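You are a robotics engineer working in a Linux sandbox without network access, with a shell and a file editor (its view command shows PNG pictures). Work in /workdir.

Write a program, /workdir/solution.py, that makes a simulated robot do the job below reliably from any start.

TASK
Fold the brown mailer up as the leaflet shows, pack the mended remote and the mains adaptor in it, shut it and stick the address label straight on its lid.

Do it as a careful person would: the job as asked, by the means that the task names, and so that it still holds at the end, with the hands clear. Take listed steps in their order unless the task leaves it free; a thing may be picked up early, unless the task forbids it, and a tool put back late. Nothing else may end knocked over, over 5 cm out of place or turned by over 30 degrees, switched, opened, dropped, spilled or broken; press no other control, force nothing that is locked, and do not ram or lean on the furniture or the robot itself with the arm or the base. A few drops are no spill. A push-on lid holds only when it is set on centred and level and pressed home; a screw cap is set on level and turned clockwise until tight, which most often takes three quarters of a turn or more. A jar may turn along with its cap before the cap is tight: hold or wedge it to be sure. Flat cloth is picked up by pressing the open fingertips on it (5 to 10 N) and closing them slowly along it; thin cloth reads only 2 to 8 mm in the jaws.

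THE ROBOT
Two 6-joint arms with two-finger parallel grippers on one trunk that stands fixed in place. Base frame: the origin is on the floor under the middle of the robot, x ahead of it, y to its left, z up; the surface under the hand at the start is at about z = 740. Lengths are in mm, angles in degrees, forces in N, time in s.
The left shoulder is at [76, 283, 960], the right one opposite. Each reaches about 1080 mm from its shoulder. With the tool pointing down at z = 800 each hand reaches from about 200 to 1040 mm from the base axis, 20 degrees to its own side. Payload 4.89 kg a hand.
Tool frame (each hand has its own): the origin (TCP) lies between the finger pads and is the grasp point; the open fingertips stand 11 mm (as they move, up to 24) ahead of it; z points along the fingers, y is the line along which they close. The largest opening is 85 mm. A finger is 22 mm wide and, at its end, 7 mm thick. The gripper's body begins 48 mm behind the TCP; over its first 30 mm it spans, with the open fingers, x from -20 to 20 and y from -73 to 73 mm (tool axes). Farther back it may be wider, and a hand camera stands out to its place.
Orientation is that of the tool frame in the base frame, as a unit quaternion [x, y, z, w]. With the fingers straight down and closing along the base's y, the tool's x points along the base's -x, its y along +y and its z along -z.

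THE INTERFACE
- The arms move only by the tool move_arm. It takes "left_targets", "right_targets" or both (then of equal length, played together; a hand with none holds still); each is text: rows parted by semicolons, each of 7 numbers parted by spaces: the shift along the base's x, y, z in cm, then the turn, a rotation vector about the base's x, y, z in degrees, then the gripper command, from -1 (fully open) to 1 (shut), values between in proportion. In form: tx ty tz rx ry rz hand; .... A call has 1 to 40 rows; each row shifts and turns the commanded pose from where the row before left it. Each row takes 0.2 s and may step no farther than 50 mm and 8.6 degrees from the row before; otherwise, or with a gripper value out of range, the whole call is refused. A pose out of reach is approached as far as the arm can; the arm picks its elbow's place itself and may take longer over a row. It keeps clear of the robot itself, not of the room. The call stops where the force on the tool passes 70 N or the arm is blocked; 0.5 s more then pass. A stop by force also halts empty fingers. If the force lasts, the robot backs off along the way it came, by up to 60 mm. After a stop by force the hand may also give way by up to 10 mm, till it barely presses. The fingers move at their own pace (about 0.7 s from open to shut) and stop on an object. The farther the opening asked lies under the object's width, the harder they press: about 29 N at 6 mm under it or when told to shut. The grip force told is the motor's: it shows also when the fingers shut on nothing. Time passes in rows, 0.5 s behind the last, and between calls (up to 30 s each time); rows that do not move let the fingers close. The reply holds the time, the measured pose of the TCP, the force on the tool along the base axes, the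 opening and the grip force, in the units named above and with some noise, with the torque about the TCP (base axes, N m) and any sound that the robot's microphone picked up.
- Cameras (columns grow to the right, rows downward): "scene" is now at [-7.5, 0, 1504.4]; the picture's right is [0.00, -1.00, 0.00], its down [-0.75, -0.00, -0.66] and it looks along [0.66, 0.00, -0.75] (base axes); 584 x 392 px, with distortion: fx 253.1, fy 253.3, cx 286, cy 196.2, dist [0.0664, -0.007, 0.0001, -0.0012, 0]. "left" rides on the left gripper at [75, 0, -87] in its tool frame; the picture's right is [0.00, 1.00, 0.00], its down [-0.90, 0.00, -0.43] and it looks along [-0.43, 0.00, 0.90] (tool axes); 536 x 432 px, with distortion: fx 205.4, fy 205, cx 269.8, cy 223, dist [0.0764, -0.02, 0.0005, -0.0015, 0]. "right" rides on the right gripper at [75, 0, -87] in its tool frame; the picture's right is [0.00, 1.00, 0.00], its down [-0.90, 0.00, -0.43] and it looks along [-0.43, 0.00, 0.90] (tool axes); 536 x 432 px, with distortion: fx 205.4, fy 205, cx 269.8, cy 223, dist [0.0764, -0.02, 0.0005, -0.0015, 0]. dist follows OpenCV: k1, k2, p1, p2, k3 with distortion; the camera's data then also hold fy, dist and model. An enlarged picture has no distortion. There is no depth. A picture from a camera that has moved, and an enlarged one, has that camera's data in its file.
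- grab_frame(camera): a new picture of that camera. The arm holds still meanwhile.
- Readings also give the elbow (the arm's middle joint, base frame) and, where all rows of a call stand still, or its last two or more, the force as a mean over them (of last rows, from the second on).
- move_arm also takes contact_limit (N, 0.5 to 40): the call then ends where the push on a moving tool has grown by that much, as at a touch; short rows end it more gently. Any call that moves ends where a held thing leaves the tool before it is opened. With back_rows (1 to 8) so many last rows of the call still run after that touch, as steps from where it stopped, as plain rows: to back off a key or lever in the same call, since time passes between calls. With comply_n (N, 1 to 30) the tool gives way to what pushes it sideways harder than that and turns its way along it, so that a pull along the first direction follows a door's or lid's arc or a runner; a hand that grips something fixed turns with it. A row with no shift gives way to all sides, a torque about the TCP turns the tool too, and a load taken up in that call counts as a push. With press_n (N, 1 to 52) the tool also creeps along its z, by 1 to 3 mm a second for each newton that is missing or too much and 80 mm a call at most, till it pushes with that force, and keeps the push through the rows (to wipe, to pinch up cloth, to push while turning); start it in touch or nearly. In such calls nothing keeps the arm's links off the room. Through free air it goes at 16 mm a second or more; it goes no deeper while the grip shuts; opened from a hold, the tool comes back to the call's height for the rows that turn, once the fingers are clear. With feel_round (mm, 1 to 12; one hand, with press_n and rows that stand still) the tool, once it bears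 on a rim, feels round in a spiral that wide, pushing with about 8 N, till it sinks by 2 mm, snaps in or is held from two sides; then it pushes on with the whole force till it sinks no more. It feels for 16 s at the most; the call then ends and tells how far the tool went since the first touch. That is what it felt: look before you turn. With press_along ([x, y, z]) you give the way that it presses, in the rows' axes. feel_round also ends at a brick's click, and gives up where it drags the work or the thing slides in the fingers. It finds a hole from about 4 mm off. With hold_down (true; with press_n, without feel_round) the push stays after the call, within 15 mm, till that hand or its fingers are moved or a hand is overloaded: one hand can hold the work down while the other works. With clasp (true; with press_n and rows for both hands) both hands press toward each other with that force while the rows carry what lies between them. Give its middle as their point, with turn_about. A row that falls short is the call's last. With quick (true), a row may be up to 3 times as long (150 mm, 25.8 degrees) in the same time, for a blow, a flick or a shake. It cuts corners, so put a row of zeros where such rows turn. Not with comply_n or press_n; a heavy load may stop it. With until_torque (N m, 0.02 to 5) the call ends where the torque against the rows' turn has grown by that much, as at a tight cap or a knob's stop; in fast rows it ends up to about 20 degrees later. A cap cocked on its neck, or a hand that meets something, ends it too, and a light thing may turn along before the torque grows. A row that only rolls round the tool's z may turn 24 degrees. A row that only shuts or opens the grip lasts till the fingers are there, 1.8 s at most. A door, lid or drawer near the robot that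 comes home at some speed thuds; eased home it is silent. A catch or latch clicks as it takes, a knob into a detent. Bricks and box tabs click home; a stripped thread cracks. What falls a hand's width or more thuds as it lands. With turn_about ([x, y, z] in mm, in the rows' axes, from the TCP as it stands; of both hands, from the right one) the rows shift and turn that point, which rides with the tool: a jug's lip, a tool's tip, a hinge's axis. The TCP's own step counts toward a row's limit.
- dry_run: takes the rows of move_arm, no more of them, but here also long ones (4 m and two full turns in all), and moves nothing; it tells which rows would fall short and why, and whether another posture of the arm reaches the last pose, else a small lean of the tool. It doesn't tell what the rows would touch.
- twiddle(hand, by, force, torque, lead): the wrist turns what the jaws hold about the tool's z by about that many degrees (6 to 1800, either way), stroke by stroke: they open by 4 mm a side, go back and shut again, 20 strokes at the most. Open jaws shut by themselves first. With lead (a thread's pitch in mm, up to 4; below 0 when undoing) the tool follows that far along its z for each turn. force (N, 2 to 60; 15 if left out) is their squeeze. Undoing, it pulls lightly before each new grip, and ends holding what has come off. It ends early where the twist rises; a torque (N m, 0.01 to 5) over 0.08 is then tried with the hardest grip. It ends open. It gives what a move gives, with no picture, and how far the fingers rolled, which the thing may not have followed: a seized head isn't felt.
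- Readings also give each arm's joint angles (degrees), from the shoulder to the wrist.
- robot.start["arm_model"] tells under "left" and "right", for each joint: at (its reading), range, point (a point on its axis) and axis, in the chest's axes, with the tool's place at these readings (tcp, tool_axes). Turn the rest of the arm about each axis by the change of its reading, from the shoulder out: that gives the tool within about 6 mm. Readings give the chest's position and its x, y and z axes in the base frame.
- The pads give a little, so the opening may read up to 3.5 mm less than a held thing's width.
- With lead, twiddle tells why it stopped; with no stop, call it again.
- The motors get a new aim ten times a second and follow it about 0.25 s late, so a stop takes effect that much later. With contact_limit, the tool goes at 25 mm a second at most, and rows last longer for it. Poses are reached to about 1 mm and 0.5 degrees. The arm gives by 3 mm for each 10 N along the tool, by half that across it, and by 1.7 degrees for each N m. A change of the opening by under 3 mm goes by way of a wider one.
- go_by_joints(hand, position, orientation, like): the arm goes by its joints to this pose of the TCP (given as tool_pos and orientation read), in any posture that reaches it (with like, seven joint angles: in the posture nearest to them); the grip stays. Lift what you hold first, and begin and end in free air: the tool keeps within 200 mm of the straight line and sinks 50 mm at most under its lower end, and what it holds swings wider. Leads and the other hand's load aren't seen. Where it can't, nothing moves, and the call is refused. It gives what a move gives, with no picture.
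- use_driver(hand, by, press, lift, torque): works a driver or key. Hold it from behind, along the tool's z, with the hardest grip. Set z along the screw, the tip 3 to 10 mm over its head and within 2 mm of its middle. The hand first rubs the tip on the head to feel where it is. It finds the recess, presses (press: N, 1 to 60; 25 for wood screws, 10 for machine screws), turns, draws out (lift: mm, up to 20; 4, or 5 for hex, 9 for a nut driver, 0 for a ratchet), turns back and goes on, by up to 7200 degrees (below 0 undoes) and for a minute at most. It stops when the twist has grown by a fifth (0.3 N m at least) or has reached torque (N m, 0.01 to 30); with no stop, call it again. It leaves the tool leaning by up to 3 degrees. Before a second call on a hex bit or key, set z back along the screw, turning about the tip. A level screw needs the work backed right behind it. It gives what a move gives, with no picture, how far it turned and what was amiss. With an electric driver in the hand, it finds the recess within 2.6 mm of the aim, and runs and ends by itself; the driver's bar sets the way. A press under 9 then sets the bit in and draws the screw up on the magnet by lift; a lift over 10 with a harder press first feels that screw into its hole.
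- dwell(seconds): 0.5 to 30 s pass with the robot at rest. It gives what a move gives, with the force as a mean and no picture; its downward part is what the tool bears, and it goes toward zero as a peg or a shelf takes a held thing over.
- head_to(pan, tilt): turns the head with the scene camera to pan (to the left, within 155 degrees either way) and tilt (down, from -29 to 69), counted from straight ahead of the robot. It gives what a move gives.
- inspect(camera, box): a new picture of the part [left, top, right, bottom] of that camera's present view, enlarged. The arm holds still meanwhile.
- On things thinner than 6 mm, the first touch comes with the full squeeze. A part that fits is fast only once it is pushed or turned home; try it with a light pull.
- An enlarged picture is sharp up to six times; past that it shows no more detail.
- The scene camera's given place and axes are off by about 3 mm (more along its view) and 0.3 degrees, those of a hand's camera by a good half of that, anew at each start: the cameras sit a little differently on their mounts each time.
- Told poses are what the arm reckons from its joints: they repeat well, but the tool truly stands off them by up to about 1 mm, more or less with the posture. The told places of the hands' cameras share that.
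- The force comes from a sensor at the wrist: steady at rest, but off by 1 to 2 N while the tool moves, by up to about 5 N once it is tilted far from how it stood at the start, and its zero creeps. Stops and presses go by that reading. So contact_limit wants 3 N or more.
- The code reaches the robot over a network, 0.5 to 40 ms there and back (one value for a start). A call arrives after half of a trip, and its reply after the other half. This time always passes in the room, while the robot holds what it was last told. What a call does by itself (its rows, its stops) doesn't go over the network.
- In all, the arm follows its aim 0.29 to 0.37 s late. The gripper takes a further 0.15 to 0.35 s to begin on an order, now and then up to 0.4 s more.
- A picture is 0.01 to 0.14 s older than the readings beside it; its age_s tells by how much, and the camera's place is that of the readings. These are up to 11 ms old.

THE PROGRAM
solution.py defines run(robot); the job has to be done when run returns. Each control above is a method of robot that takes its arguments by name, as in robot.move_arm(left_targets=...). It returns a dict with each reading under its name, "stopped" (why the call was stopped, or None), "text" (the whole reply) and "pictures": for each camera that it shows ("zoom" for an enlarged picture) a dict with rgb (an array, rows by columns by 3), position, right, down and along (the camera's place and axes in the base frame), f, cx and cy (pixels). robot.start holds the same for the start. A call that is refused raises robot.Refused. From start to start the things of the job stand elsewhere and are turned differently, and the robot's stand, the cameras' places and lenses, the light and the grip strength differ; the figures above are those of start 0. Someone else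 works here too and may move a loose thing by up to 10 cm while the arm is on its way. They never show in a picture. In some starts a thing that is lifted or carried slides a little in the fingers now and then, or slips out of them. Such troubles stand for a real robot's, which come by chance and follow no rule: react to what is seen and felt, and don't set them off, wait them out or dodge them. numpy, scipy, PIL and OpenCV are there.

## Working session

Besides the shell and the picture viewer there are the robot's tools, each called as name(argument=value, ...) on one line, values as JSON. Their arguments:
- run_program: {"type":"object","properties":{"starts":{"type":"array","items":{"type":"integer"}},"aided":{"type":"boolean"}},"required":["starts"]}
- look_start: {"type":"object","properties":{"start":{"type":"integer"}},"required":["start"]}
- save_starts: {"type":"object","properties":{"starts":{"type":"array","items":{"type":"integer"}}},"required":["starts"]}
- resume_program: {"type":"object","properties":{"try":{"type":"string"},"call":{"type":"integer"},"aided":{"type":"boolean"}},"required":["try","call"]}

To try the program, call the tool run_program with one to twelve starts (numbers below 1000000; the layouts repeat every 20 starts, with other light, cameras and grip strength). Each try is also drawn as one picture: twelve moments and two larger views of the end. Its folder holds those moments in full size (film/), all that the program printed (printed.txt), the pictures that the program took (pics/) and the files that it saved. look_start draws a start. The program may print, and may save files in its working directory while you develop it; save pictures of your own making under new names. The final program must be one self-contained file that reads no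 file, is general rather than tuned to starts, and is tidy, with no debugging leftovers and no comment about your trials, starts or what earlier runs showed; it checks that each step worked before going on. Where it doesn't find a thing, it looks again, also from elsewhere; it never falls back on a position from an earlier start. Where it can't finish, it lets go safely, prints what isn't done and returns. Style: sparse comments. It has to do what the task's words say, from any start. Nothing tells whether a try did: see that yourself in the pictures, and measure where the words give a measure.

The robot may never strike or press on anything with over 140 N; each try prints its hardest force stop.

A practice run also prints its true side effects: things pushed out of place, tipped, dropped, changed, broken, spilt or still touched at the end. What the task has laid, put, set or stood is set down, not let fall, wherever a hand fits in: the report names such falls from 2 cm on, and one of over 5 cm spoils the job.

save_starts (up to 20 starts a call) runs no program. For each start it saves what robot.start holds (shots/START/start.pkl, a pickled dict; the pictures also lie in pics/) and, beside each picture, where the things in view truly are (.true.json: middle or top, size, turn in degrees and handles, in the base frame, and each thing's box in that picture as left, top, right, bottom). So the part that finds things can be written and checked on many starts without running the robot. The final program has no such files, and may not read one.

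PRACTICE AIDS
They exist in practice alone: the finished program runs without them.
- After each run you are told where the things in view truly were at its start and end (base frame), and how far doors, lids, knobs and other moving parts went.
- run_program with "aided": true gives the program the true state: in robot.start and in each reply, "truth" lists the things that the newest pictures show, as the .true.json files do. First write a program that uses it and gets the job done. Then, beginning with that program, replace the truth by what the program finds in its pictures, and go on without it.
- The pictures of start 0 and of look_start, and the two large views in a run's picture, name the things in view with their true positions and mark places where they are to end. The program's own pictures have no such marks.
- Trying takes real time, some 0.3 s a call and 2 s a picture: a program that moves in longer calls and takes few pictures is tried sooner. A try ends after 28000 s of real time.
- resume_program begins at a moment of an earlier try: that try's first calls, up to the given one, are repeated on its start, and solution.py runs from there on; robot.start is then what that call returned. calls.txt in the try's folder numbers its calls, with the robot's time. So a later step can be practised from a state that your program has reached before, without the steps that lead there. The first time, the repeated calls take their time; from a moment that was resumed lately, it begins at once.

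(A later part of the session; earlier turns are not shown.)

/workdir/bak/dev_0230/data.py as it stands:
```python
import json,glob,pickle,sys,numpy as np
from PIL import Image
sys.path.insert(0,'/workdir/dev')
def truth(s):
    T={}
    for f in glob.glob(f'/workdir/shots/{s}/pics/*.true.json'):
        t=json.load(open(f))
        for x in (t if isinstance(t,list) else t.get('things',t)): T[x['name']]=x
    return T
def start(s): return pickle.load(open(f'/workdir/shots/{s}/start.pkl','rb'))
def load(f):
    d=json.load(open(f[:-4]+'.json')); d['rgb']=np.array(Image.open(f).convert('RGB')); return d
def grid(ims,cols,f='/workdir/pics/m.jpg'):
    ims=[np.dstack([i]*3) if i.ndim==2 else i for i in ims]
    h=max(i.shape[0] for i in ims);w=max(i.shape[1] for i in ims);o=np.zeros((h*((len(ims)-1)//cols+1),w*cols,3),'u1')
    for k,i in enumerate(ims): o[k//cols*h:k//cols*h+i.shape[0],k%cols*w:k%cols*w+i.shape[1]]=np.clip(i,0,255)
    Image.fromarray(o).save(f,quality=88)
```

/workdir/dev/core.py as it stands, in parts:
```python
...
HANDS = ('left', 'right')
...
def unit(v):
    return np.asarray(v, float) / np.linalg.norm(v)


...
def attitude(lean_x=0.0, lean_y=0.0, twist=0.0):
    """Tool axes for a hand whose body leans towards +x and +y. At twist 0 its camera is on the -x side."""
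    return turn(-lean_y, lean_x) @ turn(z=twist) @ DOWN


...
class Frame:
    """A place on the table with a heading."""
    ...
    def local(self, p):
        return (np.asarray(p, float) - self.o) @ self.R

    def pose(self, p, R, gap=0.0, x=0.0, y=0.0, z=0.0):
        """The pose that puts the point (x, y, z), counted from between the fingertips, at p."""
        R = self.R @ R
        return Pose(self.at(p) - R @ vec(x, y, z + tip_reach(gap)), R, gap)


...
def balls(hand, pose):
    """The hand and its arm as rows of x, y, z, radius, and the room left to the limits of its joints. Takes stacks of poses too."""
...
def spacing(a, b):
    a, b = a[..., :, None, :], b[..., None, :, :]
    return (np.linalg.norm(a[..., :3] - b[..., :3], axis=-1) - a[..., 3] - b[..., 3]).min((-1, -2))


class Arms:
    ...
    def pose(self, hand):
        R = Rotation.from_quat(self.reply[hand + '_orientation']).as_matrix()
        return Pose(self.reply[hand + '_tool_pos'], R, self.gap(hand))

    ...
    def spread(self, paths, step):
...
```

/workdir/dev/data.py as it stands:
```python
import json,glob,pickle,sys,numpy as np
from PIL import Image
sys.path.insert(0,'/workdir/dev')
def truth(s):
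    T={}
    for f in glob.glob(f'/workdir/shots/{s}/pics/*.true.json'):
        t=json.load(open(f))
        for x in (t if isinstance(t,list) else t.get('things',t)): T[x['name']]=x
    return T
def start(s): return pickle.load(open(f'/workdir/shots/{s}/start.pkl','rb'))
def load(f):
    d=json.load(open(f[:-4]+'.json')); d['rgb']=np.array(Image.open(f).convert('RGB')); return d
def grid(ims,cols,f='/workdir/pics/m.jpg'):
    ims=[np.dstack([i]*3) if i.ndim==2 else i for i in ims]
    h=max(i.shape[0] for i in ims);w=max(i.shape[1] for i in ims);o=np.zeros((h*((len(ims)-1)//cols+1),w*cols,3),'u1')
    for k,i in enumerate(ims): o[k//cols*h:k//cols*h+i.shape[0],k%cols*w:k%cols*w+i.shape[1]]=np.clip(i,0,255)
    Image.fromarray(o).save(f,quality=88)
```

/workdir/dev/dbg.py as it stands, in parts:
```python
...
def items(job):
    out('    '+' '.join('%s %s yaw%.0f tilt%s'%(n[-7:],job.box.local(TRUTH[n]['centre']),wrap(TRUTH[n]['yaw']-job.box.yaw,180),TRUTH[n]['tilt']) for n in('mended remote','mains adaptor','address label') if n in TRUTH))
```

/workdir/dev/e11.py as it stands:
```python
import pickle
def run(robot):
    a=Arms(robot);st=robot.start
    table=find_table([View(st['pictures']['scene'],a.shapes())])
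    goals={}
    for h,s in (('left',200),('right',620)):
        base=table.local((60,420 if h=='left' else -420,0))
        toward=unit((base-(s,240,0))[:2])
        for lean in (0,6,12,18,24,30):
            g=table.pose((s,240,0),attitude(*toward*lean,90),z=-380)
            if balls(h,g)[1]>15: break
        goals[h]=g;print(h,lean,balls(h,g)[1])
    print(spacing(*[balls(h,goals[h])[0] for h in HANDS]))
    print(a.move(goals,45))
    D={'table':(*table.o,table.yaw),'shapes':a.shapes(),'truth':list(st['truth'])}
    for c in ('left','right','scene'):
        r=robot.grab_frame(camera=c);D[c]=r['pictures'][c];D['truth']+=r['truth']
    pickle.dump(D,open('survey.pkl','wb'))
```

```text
start 5: the program crashed; ended at 3 s after 1 calls; force stops 1, the hardest at 70 N; side effects: px mailer right side is still touched; px mailer right roll is still touched; px mailer right inner is still touched; px adaptor is still touched; picture: runs/047_start5/film.png
truly, at the start (base frame, mm): brown mailer middle [558.0, 63.0, 741.0], turned -50.0 degrees; mended remote middle [373.0, 256.0, 748.0], turned -43.0 degrees; brown mailer inside top [561.0, 66.0, 743.0], turned -50.0 degrees; mains adaptor middle [519.0, 354.0, 751.0], turned -106.0 degrees; address label middle [874.0, -186.0, 815.0], turned -24.0 degrees; brown mailer right front ear middle [568.0, -90.0, 741.0], turned to -0.0 degrees (shut 90.0, open 0.0); brown mailer left lid wing middle [625.0, 267.0, 741.0], turned to 0.0 degrees (shut 90.0, open 0.0); brown mailer left back ear middle [548.0, 216.0, 741.0], turned to 0.0 degrees (shut 90.0, open 0.0); brown mailer right outer wall middle [644.0, -39.0, 741.0], turned to -0.0 degrees (shut 90.0, open 0.0); brown mailer right wall top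 middle [667.0, -67.0, 741.0], turned to 0.0 degrees (shut 90.0, open 0.0); brown mailer front wall middle [488.0, 4.0, 741.0], turned to 0.0 degrees (shut 90.0, open 0.0); brown mailer right inner wall middle [689.0, -94.0, 741.0], turned to 0.0 degrees (shut 90.0, open 0.0); brown mailer left inner wall middle [427.0, 220.0, 741.0], turned to 0.0 degrees (shut 90.0, open 0.0); brown mailer left wall top middle [449.0, 193.0, 741.0], turned to 0.0 degrees (shut 90.0, open 0.0); brown mailer left outer wall middle [472.0, 165.0, 741.0], turned to -0.0 degrees (shut 90.0, open 0.0); brown mailer right back ear middle [707.0, 26.0, 741.0], turned to 0.0 degrees (shut 90.0, open 0.0)
truly, at the end (base frame, mm): brown mailer middle [559.0, 63.0, 742.0], turned -50.0 degrees; mended remote middle [373.0, 256.0, 748.0], turned -43.0 degrees; brown mailer inside top [562.0, 66.0, 743.0], turned -50.0 degrees; mains adaptor middle [528.0, 321.0, 751.0], turned -101.0 degrees; address label middle [874.0, -186.0, 815.0], turned -24.0 degrees; brown mailer right wall top middle [668.0, -67.0, 741.0], turned to 0.2 degrees (shut 90.0, open 0.0); brown mailer right inner wall middle [690.0, -94.0, 741.0], turned to -0.1 degrees (shut 90.0, open 0.0); brown mailer right outer wall middle [644.0, -39.0, 741.0], turned to -0.0 degrees (shut 90.0, open 0.0); brown mailer right front ear middle [569.0, -90.0, 742.0], turned to 0.1 degrees (shut 90.0, open 0.0); brown mailer left back ear middle [548.0, 216.0, 742.0], turned to 0.0 degrees (shut 90.0, open 0.0); brown mailer left lid wing middle [625.0, 267.0, 742.0], turned to -0.0 degrees (shut 90.0, open 0.0); brown mailer left inner wall middle [427.0, 220.0, 742.0], turned to -0.0 degrees (shut 90.0, open 0.0); brown mailer left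 wall top middle [450.0, 193.0, 742.0], turned to -0.0 degrees (shut 90.0, open 0.0); brown mailer right back ear middle [707.0, 26.0, 742.0], turned to 0.0 degrees (shut 90.0, open 0.0); brown mailer left outer wall middle [473.0, 165.0, 742.0], turned to -0.0 degrees (shut 90.0, open 0.0); brown mailer front wall middle [489.0, 4.0, 742.0], turned to 0.0 degrees (shut 90.0, open 0.0)
truly, parts that move: brown mailer right front ear turns from 90 (shut) to 0 (open) degrees: -0 at the start, -0 to 0.1 on the way, 0.1 at the end; brown mailer left lid wing turns from 90 (shut) to 0 (open) degrees: 0 at the start, 0 to 0 on the way, -0 at the end; brown mailer left back ear turns from 90 (shut) to 0 (open) degrees: 0 at the start, 0 to 0 on the way, 0 at the end; brown mailer right outer wall turns from 90 (shut) to 0 (open) degrees: -0 at the start, -0 to -0 on the way, -0 at the end; brown mailer right wall top turns from 90 (shut) to 0 (open) degrees: 0 at the start, 0 to 0.2 on the way, 0.2 at the end; brown mailer front wall turns from 90 (shut) to 0 (open) degrees: 0 at the start, 0 to 0 on the way, 0 at the end; brown mailer right inner wall turns from 90 (shut) to 0 (open) degrees: 0 at the start, -0.1 to 0 on the way, -0.1 at the end; brown mailer left inner wall turns from 90 (shut) to 0 (open) degrees: 0 at the start, 0 to 0 on the way, -0 at the end
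left 0 225.00000029999995
right 0 15.532849933112288
280.52820721810247
Traceback (most recent call last):
  File "solution.py", line 346, in run
    print(a.move(goals,45))
          ~~~~~~^^^^^^^^^^
  File "solution.py", line 209, in move
    raise Trouble('a hand ran into something')
<run_path>.Trouble: a hand ran into something

start 6: the program crashed; ended at 4 s after 1 calls; force stops 1, the hardest at 70 N; side effects: px mailer right inner is still touched; picture: runs/047_start6/film.png
truly, at the start (base frame, mm): brown mailer middle [600.0, -42.0, 741.0], turned -60.0 degrees; mended remote middle [404.0, 143.0, 748.0], turned 122.0 degrees; brown mailer inside top [604.0, -40.0, 743.0], turned -60.0 degrees; mains adaptor middle [584.0, 263.0, 751.0], turned 78.0 degrees; address label middle [891.0, -183.0, 815.0], turned -51.0 degrees; brown mailer right front ear middle [585.0, -195.0, 741.0], turned to -0.0 degrees (shut 90.0, open 0.0); brown mailer right inner wall middle [703.0, -219.0, 741.0], turned to 0.0 degrees (shut 90.0, open 0.0); brown mailer right wall top middle [686.0, -189.0, 741.0], turned to 0.0 degrees (shut 90.0, open 0.0); brown mailer right outer wall middle [668.0, -158.0, 741.0], turned to 0.0 degrees (shut 90.0, open 0.0); brown mailer front wall middle [522.0, -88.0, 741.0], turned to 0.0 degrees (shut 90.0, open 0.0); brown mailer right back ear middle [741.0, -104.0, 741.0], turned to 0.0 degrees (shut 90.0, open 0.0); brown mailer back wall middle [680.0, 4.0, 741.0], turned to -0.0 degrees (shut 90.0, open 0.0); brown mailer left lid wing middle [701.0, 147.0, 741.0], turned to 0.0 degrees (shut 90.0, open 0.0); brown mailer right lid wing middle [815.0, -49.0, 741.0], turned to 0.0 degrees (shut 90.0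, open 0.0); brown mailer left front ear middle [460.0, 19.0, 741.0], turned to -0.0 degrees (shut 90.0, open 0.0); label feeder middle [920.0, -160.0, 777.0], turned -51.0 degrees
truly, at the end (base frame, mm): brown mailer middle [601.0, -43.0, 742.0], turned -60.0 degrees; mended remote middle [404.0, 143.0, 748.0], turned 122.0 degrees; brown mailer inside top [604.0, -41.0, 743.0], turned -60.0 degrees; mains adaptor middle [624.0, 196.0, 754.0], turned 127.0 degrees; address label middle [891.0, -183.0, 815.0], turned -51.0 degrees; brown mailer right inner wall middle [704.0, -219.0, 741.0], turned to 0.7 degrees (shut 90.0, open 0.0); brown mailer right wall top middle [686.0, -189.0, 742.0], turned to -0.7 degrees (shut 90.0, open 0.0); brown mailer right outer wall middle [668.0, -158.0, 742.0], turned to 0.1 degrees (shut 90.0, open 0.0); brown mailer right front ear middle [585.0, -195.0, 742.0], turned to 0.0 degrees (shut 90.0, open 0.0); brown mailer right back ear middle [741.0, -104.0, 742.0], turned to 0.0 degrees (shut 90.0, open 0.0); brown mailer left lid wing middle [701.0, 147.0, 742.0], turned to 0.0 degrees (shut 90.0, open 0.0); brown mailer left back ear middle [616.0, 110.0, 742.0], turned to 0.0 degrees (shut 90.0, open 0.0); brown mailer left inner wall middle [498.0, 134.0, 742.0], turned to -0.0 degrees (shut 90.0, open 0.0); brown mailer left wall top middle [516.0, 104.0, 742.0], turned to -0.0 degrees (shut 90.0, open 0.0); brown mailer front wall middle [522.0, -89.0, 742.0], turned to 0.0 degrees (shut 90.0, open 0.0); brown mailer right lid wing middle [815.0, -49.0, 742.0], turned to 0.0 degrees (shut 90.0, open 0.0)
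truly, parts that move: brown mailer right front ear turns from 90 (shut) to 0 (open) degrees: -0 at the start, -0 to -0 on the way, 0 at the end; brown mailer right inner wall turns from 90 (shut) to 0 (open) degrees: 0 at the start, 0 to 0.7 on the way, 0.7 at the end; brown mailer right wall top turns from 90 (shut) to 0 (open) degrees: 0 at the start, -0.7 to 0 on the way, -0.7 at the end; brown mailer right outer wall turns from 90 (shut) to 0 (open) degrees: 0 at the start, 0 to 0.1 on the way, 0.1 at the end; brown mailer front wall turns from 90 (shut) to 0 (open) degrees: 0 at the start, 0 to 0 on the way, 0 at the end; brown mailer right back ear turns from 90 (shut) to 0 (open) degrees: 0 at the start, 0 to 0 on the way, 0 at the end; brown mailer back wall turns from 90 (shut) to 0 (open) degrees: -0 at the start, -0 to -0 on the way, -0 at the end; brown mailer left lid wing turns from 90 (shut) to 0 (open) degrees: 0 at the start, 0 to 0 on the way, 0 at the end
left 0 225.00000029999995
right 0 23.999262036722484
266.33946504544156
Traceback (most recent call last):
  File "solution.py", line 346, in run
    print(a.move(goals,45))
          ~~~~~~^^^^^^^^^^
  File "solution.py", line 209, in move
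    raise Trouble('a hand ran into something')
<run_path>.Trouble: a hand ran into something

start 7: the program crashed; ended at 3 s after 1 calls; force stops 1, the hardest at 70 N; side effects: none; picture: runs/047_start7/film.png
truly, at the start (base frame, mm): brown mailer middle [525.0, 72.0, 741.0], turned -73.0 degrees; mended remote middle [320.0, 217.0, 748.0], turned -74.0 degrees; brown mailer inside top [529.0, 73.0, 743.0], turned -73.0 degrees; mains adaptor middle [587.0, 349.0, 751.0], turned -79.0 degrees; address label middle [752.0, -268.0, 815.0], turned -44.0 degrees; brown mailer right inner wall middle [584.0, -124.0, 741.0], turned to 0.0 degrees (shut 90.0, open 0.0); brown mailer right wall top middle [574.0, -91.0, 741.0], turned to 0.0 degrees (shut 90.0, open 0.0); brown mailer right outer wall middle [563.0, -56.0, 741.0], turned to -0.0 degrees (shut 90.0, open 0.0); brown mailer right front ear middle [474.0, -73.0, 741.0], turned to -0.0 degrees (shut 90.0, open 0.0); brown mailer right back ear middle [647.0, -21.0, 741.0], turned to 0.0 degrees (shut 90.0, open 0.0); brown mailer left lid wing middle [667.0, 233.0, 741.0], turned to 0.0 degrees (shut 90.0, open 0.0); brown mailer left back ear middle [576.0, 216.0, 741.0], turned to 0.0 degrees (shut 90.0, open 0.0); brown mailer front wall middle [438.0, 45.0, 741.0], turned to 0.0 degrees (shut 90.0, open 0.0); brown mailer back wall middle [613.0, 98.0, 741.0], turned to -0.0 degrees (shut 90.0, open 0.0); brown mailer right lid wing middle [732.0, 15.0, 741.0], turned to 0.0 degrees (shut 90.0, open 0.0); label feeder middle [778.0, -241.0, 777.0], turned -44.0 degrees
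truly, at the end (base frame, mm): brown mailer middle [525.0, 72.0, 741.0], turned -73.0 degrees; mended remote middle [320.0, 217.0, 748.0], turned -74.0 degrees; brown mailer inside top [529.0, 73.0, 743.0], turned -73.0 degrees; mains adaptor middle [587.0, 349.0, 751.0], turned -79.0 degrees; address label middle [752.0, -268.0, 815.0], turned -44.0 degrees; brown mailer left back ear middle [576.0, 216.0, 741.0], turned to 0.0 degrees (shut 90.0, open 0.0); brown mailer right back ear middle [647.0, -21.0, 741.0], turned to 0.0 degrees (shut 90.0, open 0.0); brown mailer right lid wing middle [732.0, 15.0, 741.0], turned to 0.0 degrees (shut 90.0, open 0.0); brown mailer left lid wing middle [667.0, 233.0, 741.0], turned to 0.0 degrees (shut 90.0, open 0.0); brown mailer left wall top middle [476.0, 234.0, 741.0], turned to 0.0 degrees (shut 90.0, open 0.0); brown mailer left inner wall middle [466.0, 268.0, 741.0], turned to 0.0 degrees (shut 90.0, open 0.0); brown mailer left outer wall middle [487.0, 200.0, 741.0], turned to -0.0 degrees (shut 90.0, open 0.0); brown mailer right inner wall middle [584.0, -124.0, 741.0], turned to 0.0 degrees (shut 90.0, open 0.0); brown mailer right wall top middle [574.0, -91.0, 741.0], turned to 0.0 degrees (shut 90.0, open 0.0); brown mailer right outer wall middle [563.0, -56.0, 741.0], turned to -0.0 degrees (shut 90.0, open 0.0); label feeder middle [778.0, -241.0, 777.0], turned -44.0 degrees
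truly, parts that move: brown mailer right inner wall turns from 90 (shut) to 0 (open) degrees: 0 at the start, 0 to 0 on the way, 0 at the end; brown mailer right wall top turns from 90 (shut) to 0 (open) degrees: 0 at the start, 0 to 0 on the way, 0 at the end; brown mailer right outer wall turns from 90 (shut) to 0 (open) degrees: -0 at the start, -0 to -0 on the way, -0 at the end; brown mailer right front ear turns from 90 (shut) to 0 (open) degrees: -0 at the start, -0 to -0 on the way, -0 at the end; brown mailer right back ear turns from 90 (shut) to 0 (open) degrees: 0 at the start, 0 to 0 on the way, 0 at the end; brown mailer left lid wing turns from 90 (shut) to 0 (open) degrees: 0 at the start, 0 to 0 on the way, 0 at the end; brown mailer left back ear turns from 90 (shut) to 0 (open) degrees: 0 at the start, 0 to 0 on the way, 0 at the end; brown mailer front wall turns from 90 (shut) to 0 (open) degrees: 0 at the start, 0 to 0 on the way, 0 at the end
left 0 225.0000003
right 30 -64.44990991017664
298.0716895060247
Traceback (most recent call last):
  File "solution.py", line 346, in run
    print(a.move(goals,45))
          ~~~~~~^^^^^^^^^^
  File "solution.py", line 209, in move
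    raise Trouble('a hand ran into something')
<run_path>.Trouble: a hand ran into something

start 8: the program crashed; ended at 4 s after 1 calls; force stops 1, the hardest at 70 N; side effects: px mailer left dust is still touched; picture: runs/047_start8/film.png
truly, at the start (base frame, mm): brown mailer middle [694.0, -54.0, 741.0], turned -23.0 degrees; mended remote middle [385.0, 111.0, 748.0], turned 142.0 degrees; brown mailer inside top [696.0, -50.0, 743.0], turned -23.0 degrees; mains adaptor middle [551.0, 254.0, 751.0], turned -39.0 degrees; address label middle [863.0, -321.0, 815.0], turned -38.0 degrees; brown mailer left lid wing middle [662.0, 158.0, 741.0], turned to 0.0 degrees (shut 90.0, open 0.0); brown mailer tuck flap middle [800.0, 192.0, 741.0], turned to -0.0 degrees (shut 90.0, open 0.0); brown mailer lid middle [766.0, 113.0, 741.0], turned to -0.0 degrees (shut 90.0, open 0.0); brown mailer left back ear middle [616.0, 78.0, 741.0], turned to 0.0 degrees (shut 90.0, open 0.0); brown mailer back wall middle [730.0, 30.0, 741.0], turned to -0.0 degrees (shut 90.0, open 0.0); brown mailer front wall middle [658.0, -138.0, 741.0], turned to 0.0 degrees (shut 90.0, open 0.0); brown mailer right front ear middle [772.0, -186.0, 741.0], turned to -0.0 degrees (shut 90.0, open 0.0); brown mailer left outer wall middle [571.0, -1.0, 741.0], turned to -0.0 degrees (shut 90.0, open 0.0); brown mailer left wall top middle [538.0, 13.0, 741.0], turned to 0.0 degrees (shut 90.0, open 0.0); brown mailer left front ear middle [545.0, -88.0, 741.0], turned to -0.0 degrees (shut 90.0, open 0.0); brown mailer left inner wall middle [506.0, 27.0, 741.0], turned to 0.0 degrees (shut 90.0, open 0.0)
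truly, at the end (base frame, mm): brown mailer middle [695.0, -54.0, 741.0], turned -23.0 degrees; mended remote middle [385.0, 111.0, 748.0], turned 142.0 degrees; brown mailer inside top [696.0, -50.0, 743.0], turned -23.0 degrees; mains adaptor middle [551.0, 254.0, 751.0], turned -39.0 degrees; address label middle [863.0, -321.0, 815.0], turned -38.0 degrees; brown mailer left lid wing middle [662.0, 158.0, 741.0], turned to -0.0 degrees (shut 90.0, open 0.0); brown mailer right front ear middle [773.0, -185.0, 742.0], turned to 0.2 degrees (shut 90.0, open 0.0); brown mailer left back ear middle [617.0, 78.0, 742.0], turned to 0.0 degrees (shut 90.0, open 0.0); brown mailer front wall middle [659.0, -137.0, 742.0], turned to 0.0 degrees (shut 90.0, open 0.0); brown mailer right outer wall middle [817.0, -106.0, 742.0], turned to 0.0 degrees (shut 90.0, open 0.0); brown mailer lid middle [766.0, 113.0, 742.0], turned to 0.0 degrees (shut 90.0, open 0.0); brown mailer right wall top middle [850.0, -121.0, 742.0], turned to -0.0 degrees (shut 90.0, open 0.0); brown mailer left wall top middle [539.0, 13.0, 742.0], turned to 0.5 degrees (shut 90.0, open 0.0); brown mailer tuck flap middle [801.0, 192.0, 742.0], turned to -0.0 degrees (shut 90.0, open 0.0); brown mailer left outer wall middle [572.0, -1.0, 742.0], turned to 0.5 degrees (shut 90.0, open 0.0); brown mailer right inner wall middle [883.0, -134.0, 742.0], turned to -0.0 degrees (shut 90.0, open 0.0)
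truly, parts that move: brown mailer left lid wing turns from 90 (shut) to 0 (open) degrees: 0 at the start, 0 to 0 on the way, -0 at the end; brown mailer tuck flap turns from 90 (shut) to 0 (open) degrees: -0 at the start, -0 to -0 on the way, -0 at the end; brown mailer lid turns from 90 (shut) to 0 (open) degrees: -0 at the start, -0 to -0 on the way, 0 at the end; brown mailer left back ear turns from 90 (shut) to 0 (open) degrees: 0 at the start, 0 to 0 on the way, 0 at the end; brown mailer back wall turns from 90 (shut) to 0 (open) degrees: -0 at the start, -0 to -0 on the way, -0 at the end; brown mailer front wall turns from 90 (shut) to 0 (open) degrees: 0 at the start, 0 to 0 on the way, 0 at the end; brown mailer right front ear turns from 90 (shut) to 0 (open) degrees: -0 at the start, -0 to 0.2 on the way, 0.2 at the end; brown mailer left outer wall turns from 90 (shut) to 0 (open) degrees: -0 at the start, -0 to 0.5 on the way, 0.5 at the end
left 0 225.0000003
right 0 28.926447822631985
267.7487763705953
Traceback (most recent call last):
  File "solution.py", line 346, in run
    print(a.move(goals,45))
          ~~~~~~^^^^^^^^^^
  File "solution.py", line 209, in move
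    raise Trouble('a hand ran into something')
<run_path>.Trouble: a hand ran into something

start 9: the program crashed; ended at 4 s after 1 calls; force stops 1, the hardest at 70 N; side effects: px mailer right side is still touched; px mailer right roll is still touched; px mailer right inner is still touched; picture: runs/047_start9/film.png
truly, at the start (base frame, mm): brown mailer middle [434.0, -466.0, 741.0], turned -73.0 degrees; mended remote middle [278.0, -122.0, 748.0], turned 44.0 degrees; brown mailer inside top [438.0, -465.0, 743.0], turned -73.0 degrees; mains adaptor middle [435.0, -133.0, 751.0], turned 104.0 degrees; address label middle [450.0, -798.0, 815.0], turned -75.0 degrees; label feeder middle [486.0, -788.0, 777.0], turned -75.0 degrees; brown mailer right wall top middle [485.0, -628.0, 741.0], turned to 0.0 degrees (shut 90.0, open 0.0); brown mailer right inner wall middle [496.0, -661.0, 741.0], turned to 0.0 degrees (shut 90.0, open 0.0); brown mailer right outer wall middle [474.0, -593.0, 741.0], turned to -0.0 degrees (shut 90.0, open 0.0); brown mailer right front ear middle [385.0, -611.0, 741.0], turned to -0.0 degrees (shut 90.0, open 0.0); brown mailer right back ear middle [557.0, -557.0, 741.0], turned to 0.0 degrees (shut 90.0, open 0.0); leaflet middle [659.0, -850.0, 882.0], turned -90.0 degrees; brown mailer left lid wing middle [574.0, -303.0, 741.0], turned to 0.0 degrees (shut 90.0, open 0.0); brown mailer front wall middle [347.0, -493.0, 741.0], turned to 0.0 degrees (shut 90.0, open 0.0); brown mailer back wall middle [522.0, -439.0, 741.0], turned to -0.0 degrees (shut 90.0, open 0.0); brown mailer right lid wing middle [642.0, -520.0, 741.0], turned to 0.0 degrees (shut 90.0, open 0.0)
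truly, at the end (base frame, mm): brown mailer middle [434.0, -465.0, 742.0], turned -73.0 degrees; mended remote middle [278.0, -122.0, 748.0], turned 44.0 degrees; brown mailer inside top [437.0, -464.0, 743.0], turned -73.0 degrees; mains adaptor middle [435.0, -133.0, 751.0], turned 104.0 degrees; address label middle [450.0, -798.0, 815.0], turned -75.0 degrees; brown mailer right inner wall middle [494.0, -661.0, 742.0], turned to 0.2 degrees (shut 90.0, open 0.0); brown mailer right wall top middle [484.0, -627.0, 742.0], turned to -0.2 degrees (shut 90.0, open 0.0); brown mailer right outer wall middle [473.0, -593.0, 742.0], turned to -0.0 degrees (shut 90.0, open 0.0); brown mailer right front ear middle [384.0, -610.0, 742.0], turned to 0.0 degrees (shut 90.0, open 0.0); label feeder middle [486.0, -788.0, 777.0], turned -75.0 degrees; brown mailer right back ear middle [556.0, -557.0, 742.0], turned to -0.0 degrees (shut 90.0, open 0.0); brown mailer left lid wing middle [574.0, -303.0, 741.0], turned to 0.0 degrees (shut 90.0, open 0.0); brown mailer left back ear middle [483.0, -321.0, 742.0], turned to 0.0 degrees (shut 90.0, open 0.0); brown mailer left inner wall middle [373.0, -270.0, 741.0], turned to -0.0 degrees (shut 90.0, open 0.0); brown mailer left wall top middle [384.0, -304.0, 742.0], turned to -0.0 degrees (shut 90.0, open 0.0); brown mailer front wall middle [347.0, -492.0, 742.0], turned to 0.1 degrees (shut 90.0, open 0.0)
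truly, parts that move: brown mailer right wall top turns from 90 (shut) to 0 (open) degrees: 0 at the start, -0.2 to 0 on the way, -0.2 at the end; brown mailer right inner wall turns from 90 (shut) to 0 (open) degrees: 0 at the start, 0 to 0.2 on the way, 0.2 at the end; brown mailer right outer wall turns from 90 (shut) to 0 (open) degrees: -0 at the start, -0 to -0 on the way, -0 at the end; brown mailer right front ear turns from 90 (shut) to 0 (open) degrees: -0 at the start, -0 to -0 on the way, 0 at the end; brown mailer right back ear turns from 90 (shut) to 0 (open) degrees: 0 at the start, 0 to 0 on the way, -0 at the end; brown mailer left lid wing turns from 90 (shut) to 0 (open) degrees: 0 at the start, 0 to 0 on the way, 0 at the end; brown mailer front wall turns from 90 (shut) to 0 (open) degrees: 0 at the start, 0 to 0.1 on the way, 0.1 at the end; brown mailer back wall turns from 90 (shut) to 0 (open) degrees: -0 at the start, -0 to -0 on the way, -0 at the end
left 0 75.02442277912371
right 0 225.0000003
217.27706663770755
Traceback (most recent call last):
  File "solution.py", line 346, in run
    print(a.move(goals,45))
          ~~~~~~^^^^^^^^^^
  File "solution.py", line 209, in move
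    raise Trouble('a hand ran into something')
<run_path>.Trouble: a hand ran into something
```

```bash
cd /workdir; sed -i 's/z=-380/z=380/' dev/e11.py; cat dev/core.py dev/see.py dev/e11.py > solution.py; cat > dev/t4.py <<'EOF'
from core import *
from data import *
T=pickle.load(open('/workdir/dev/tables.pkl','rb'))
for k in range(20):
    table=Frame(*T[k]);goals={};o=''
    A=Arms(type('R',(),{'start':start(k)}))
    for h,s in (('left',200),('right',620)):
        base=table.local((60,420 if h=='left' else -420,0))
        toward=unit((base-(s,240,0))[:2])
        for lean in (0,6,12,18,24,30):
            g=table.pose((s,240,0),attitude(*toward*lean,90),z=380)
            if balls(h,g)[1]>15: break
        goals[h]=g;o+=' %s %d %d %s'%(h,lean,balls(h,g)[1],np.round(g.p))
    P=A.spread({h:[g] for h,g in goals.items()},25)
    B={h:[balls(h,p) for p in P[h]] for h in HANDS}
    print(k,o,round(min(spacing(a[0],b[0]) for a,b in zip(B['left'],B['right']))),[round(min(b[1] for b in B[h])) for h in HANDS])
EOF
cd dev; python3 t4.py
```

```text
Traceback (most recent call last):
  File "/workdir/dev/t4.py", line 16, in <module>
    print(k,o,round(min(spacing(a[0],b[0]) for a,b in zip(B['left'],B['right']))),[round(min(b[1] for b in B[h])) for h in HANDS])
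                                                                                   ~~~~~^^^^^^^^^^^^^^^^^^^^^^^^^
TypeError: type numpy.ndarray doesn't define __round__ method
```

```bash
cd /workdir/dev; sed -i 's/\[round(min(b\[1\] for b in B\[h\]))/[round(float(min(b[1] for b in B[h])))/' t4.py; python3 t4.py
```

```text
0  left 0 88 [ 724.  206. 1144.] right 0 87 [ 728. -214. 1144.] 282 [88, 88]
1  left 0 225 [ 514.  312. 1144.] right 12 75 [ 738.  -27. 1135.] 271 [225, 76]
2  left 0 204 [ 506.  100. 1144.] right 0 25 [ 801. -199. 1144.] 231 [205, 25]
3  left 0 34 [ 426. -248. 1144.] right 0 225 [ 426. -668. 1144.] 129 [35, 173]
4  left 0 85 [ 726.  200. 1144.] right 0 90 [ 726. -220. 1144.] 282 [86, 90]
5  left 0 225 [ 515.  230. 1144.] right 6 38 [ 776.  -83. 1142.] 267 [225, 38]
6  left 0 187 [ 552.  128. 1144.] right 6 45 [ 806. -184. 1142.] 259 [188, 46]
7  left 0 225 [ 518.  227. 1144.] right 6 36 [ 779.  -85. 1142.] 248 [225, 37]
8  left 0 196 [ 544.  137. 1144.] right 6 50 [ 798. -176. 1142.] 252 [197, 51]
9  left 0 29 [ 426. -256. 1144.] right 0 225 [ 426. -676. 1144.] 124 [29, 225]
10  left 0 192 [ 552.  139. 1144.] right 6 42 [ 806. -173. 1142.] 243 [192, 43]
11  left 0 147 [ 615.  134. 1144.] right 12 68 [ 821. -197. 1135.] 252 [148, 68]
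12  left 0 79 [ 418. -192. 1144.] right 0 225 [ 418. -612. 1144.] 156 [79, 180]
13  left 0 44 [ 482. -200. 1144.] right 0 225 [ 482. -620. 1144.] 204 [45, 225]
14  left 0 217 [ 540.  190. 1144.] right 6 35 [ 797. -122. 1142.] 266 [218, 35]
15  left 0 155 [ 581.   94. 1144.] right 6 33 [ 832. -219. 1142.] 251 [155, 33]
16  left 0 225 [ 520.  233. 1144.] right 6 36 [ 778.  -82. 1142.] 266 [225, 36]
17  left 0 157 [ 633.  204. 1144.] right 12 22 [ 851. -122. 1135.] 255 [157, 22]
18  left 0 212 [ 554.  204. 1144.] right 6 19 [ 812. -109. 1142.] 267 [213, 19]
19  left 0 180 [ 583.  165. 1144.] right 12 77 [ 798. -163. 1135.] 254 [180, 78]
```

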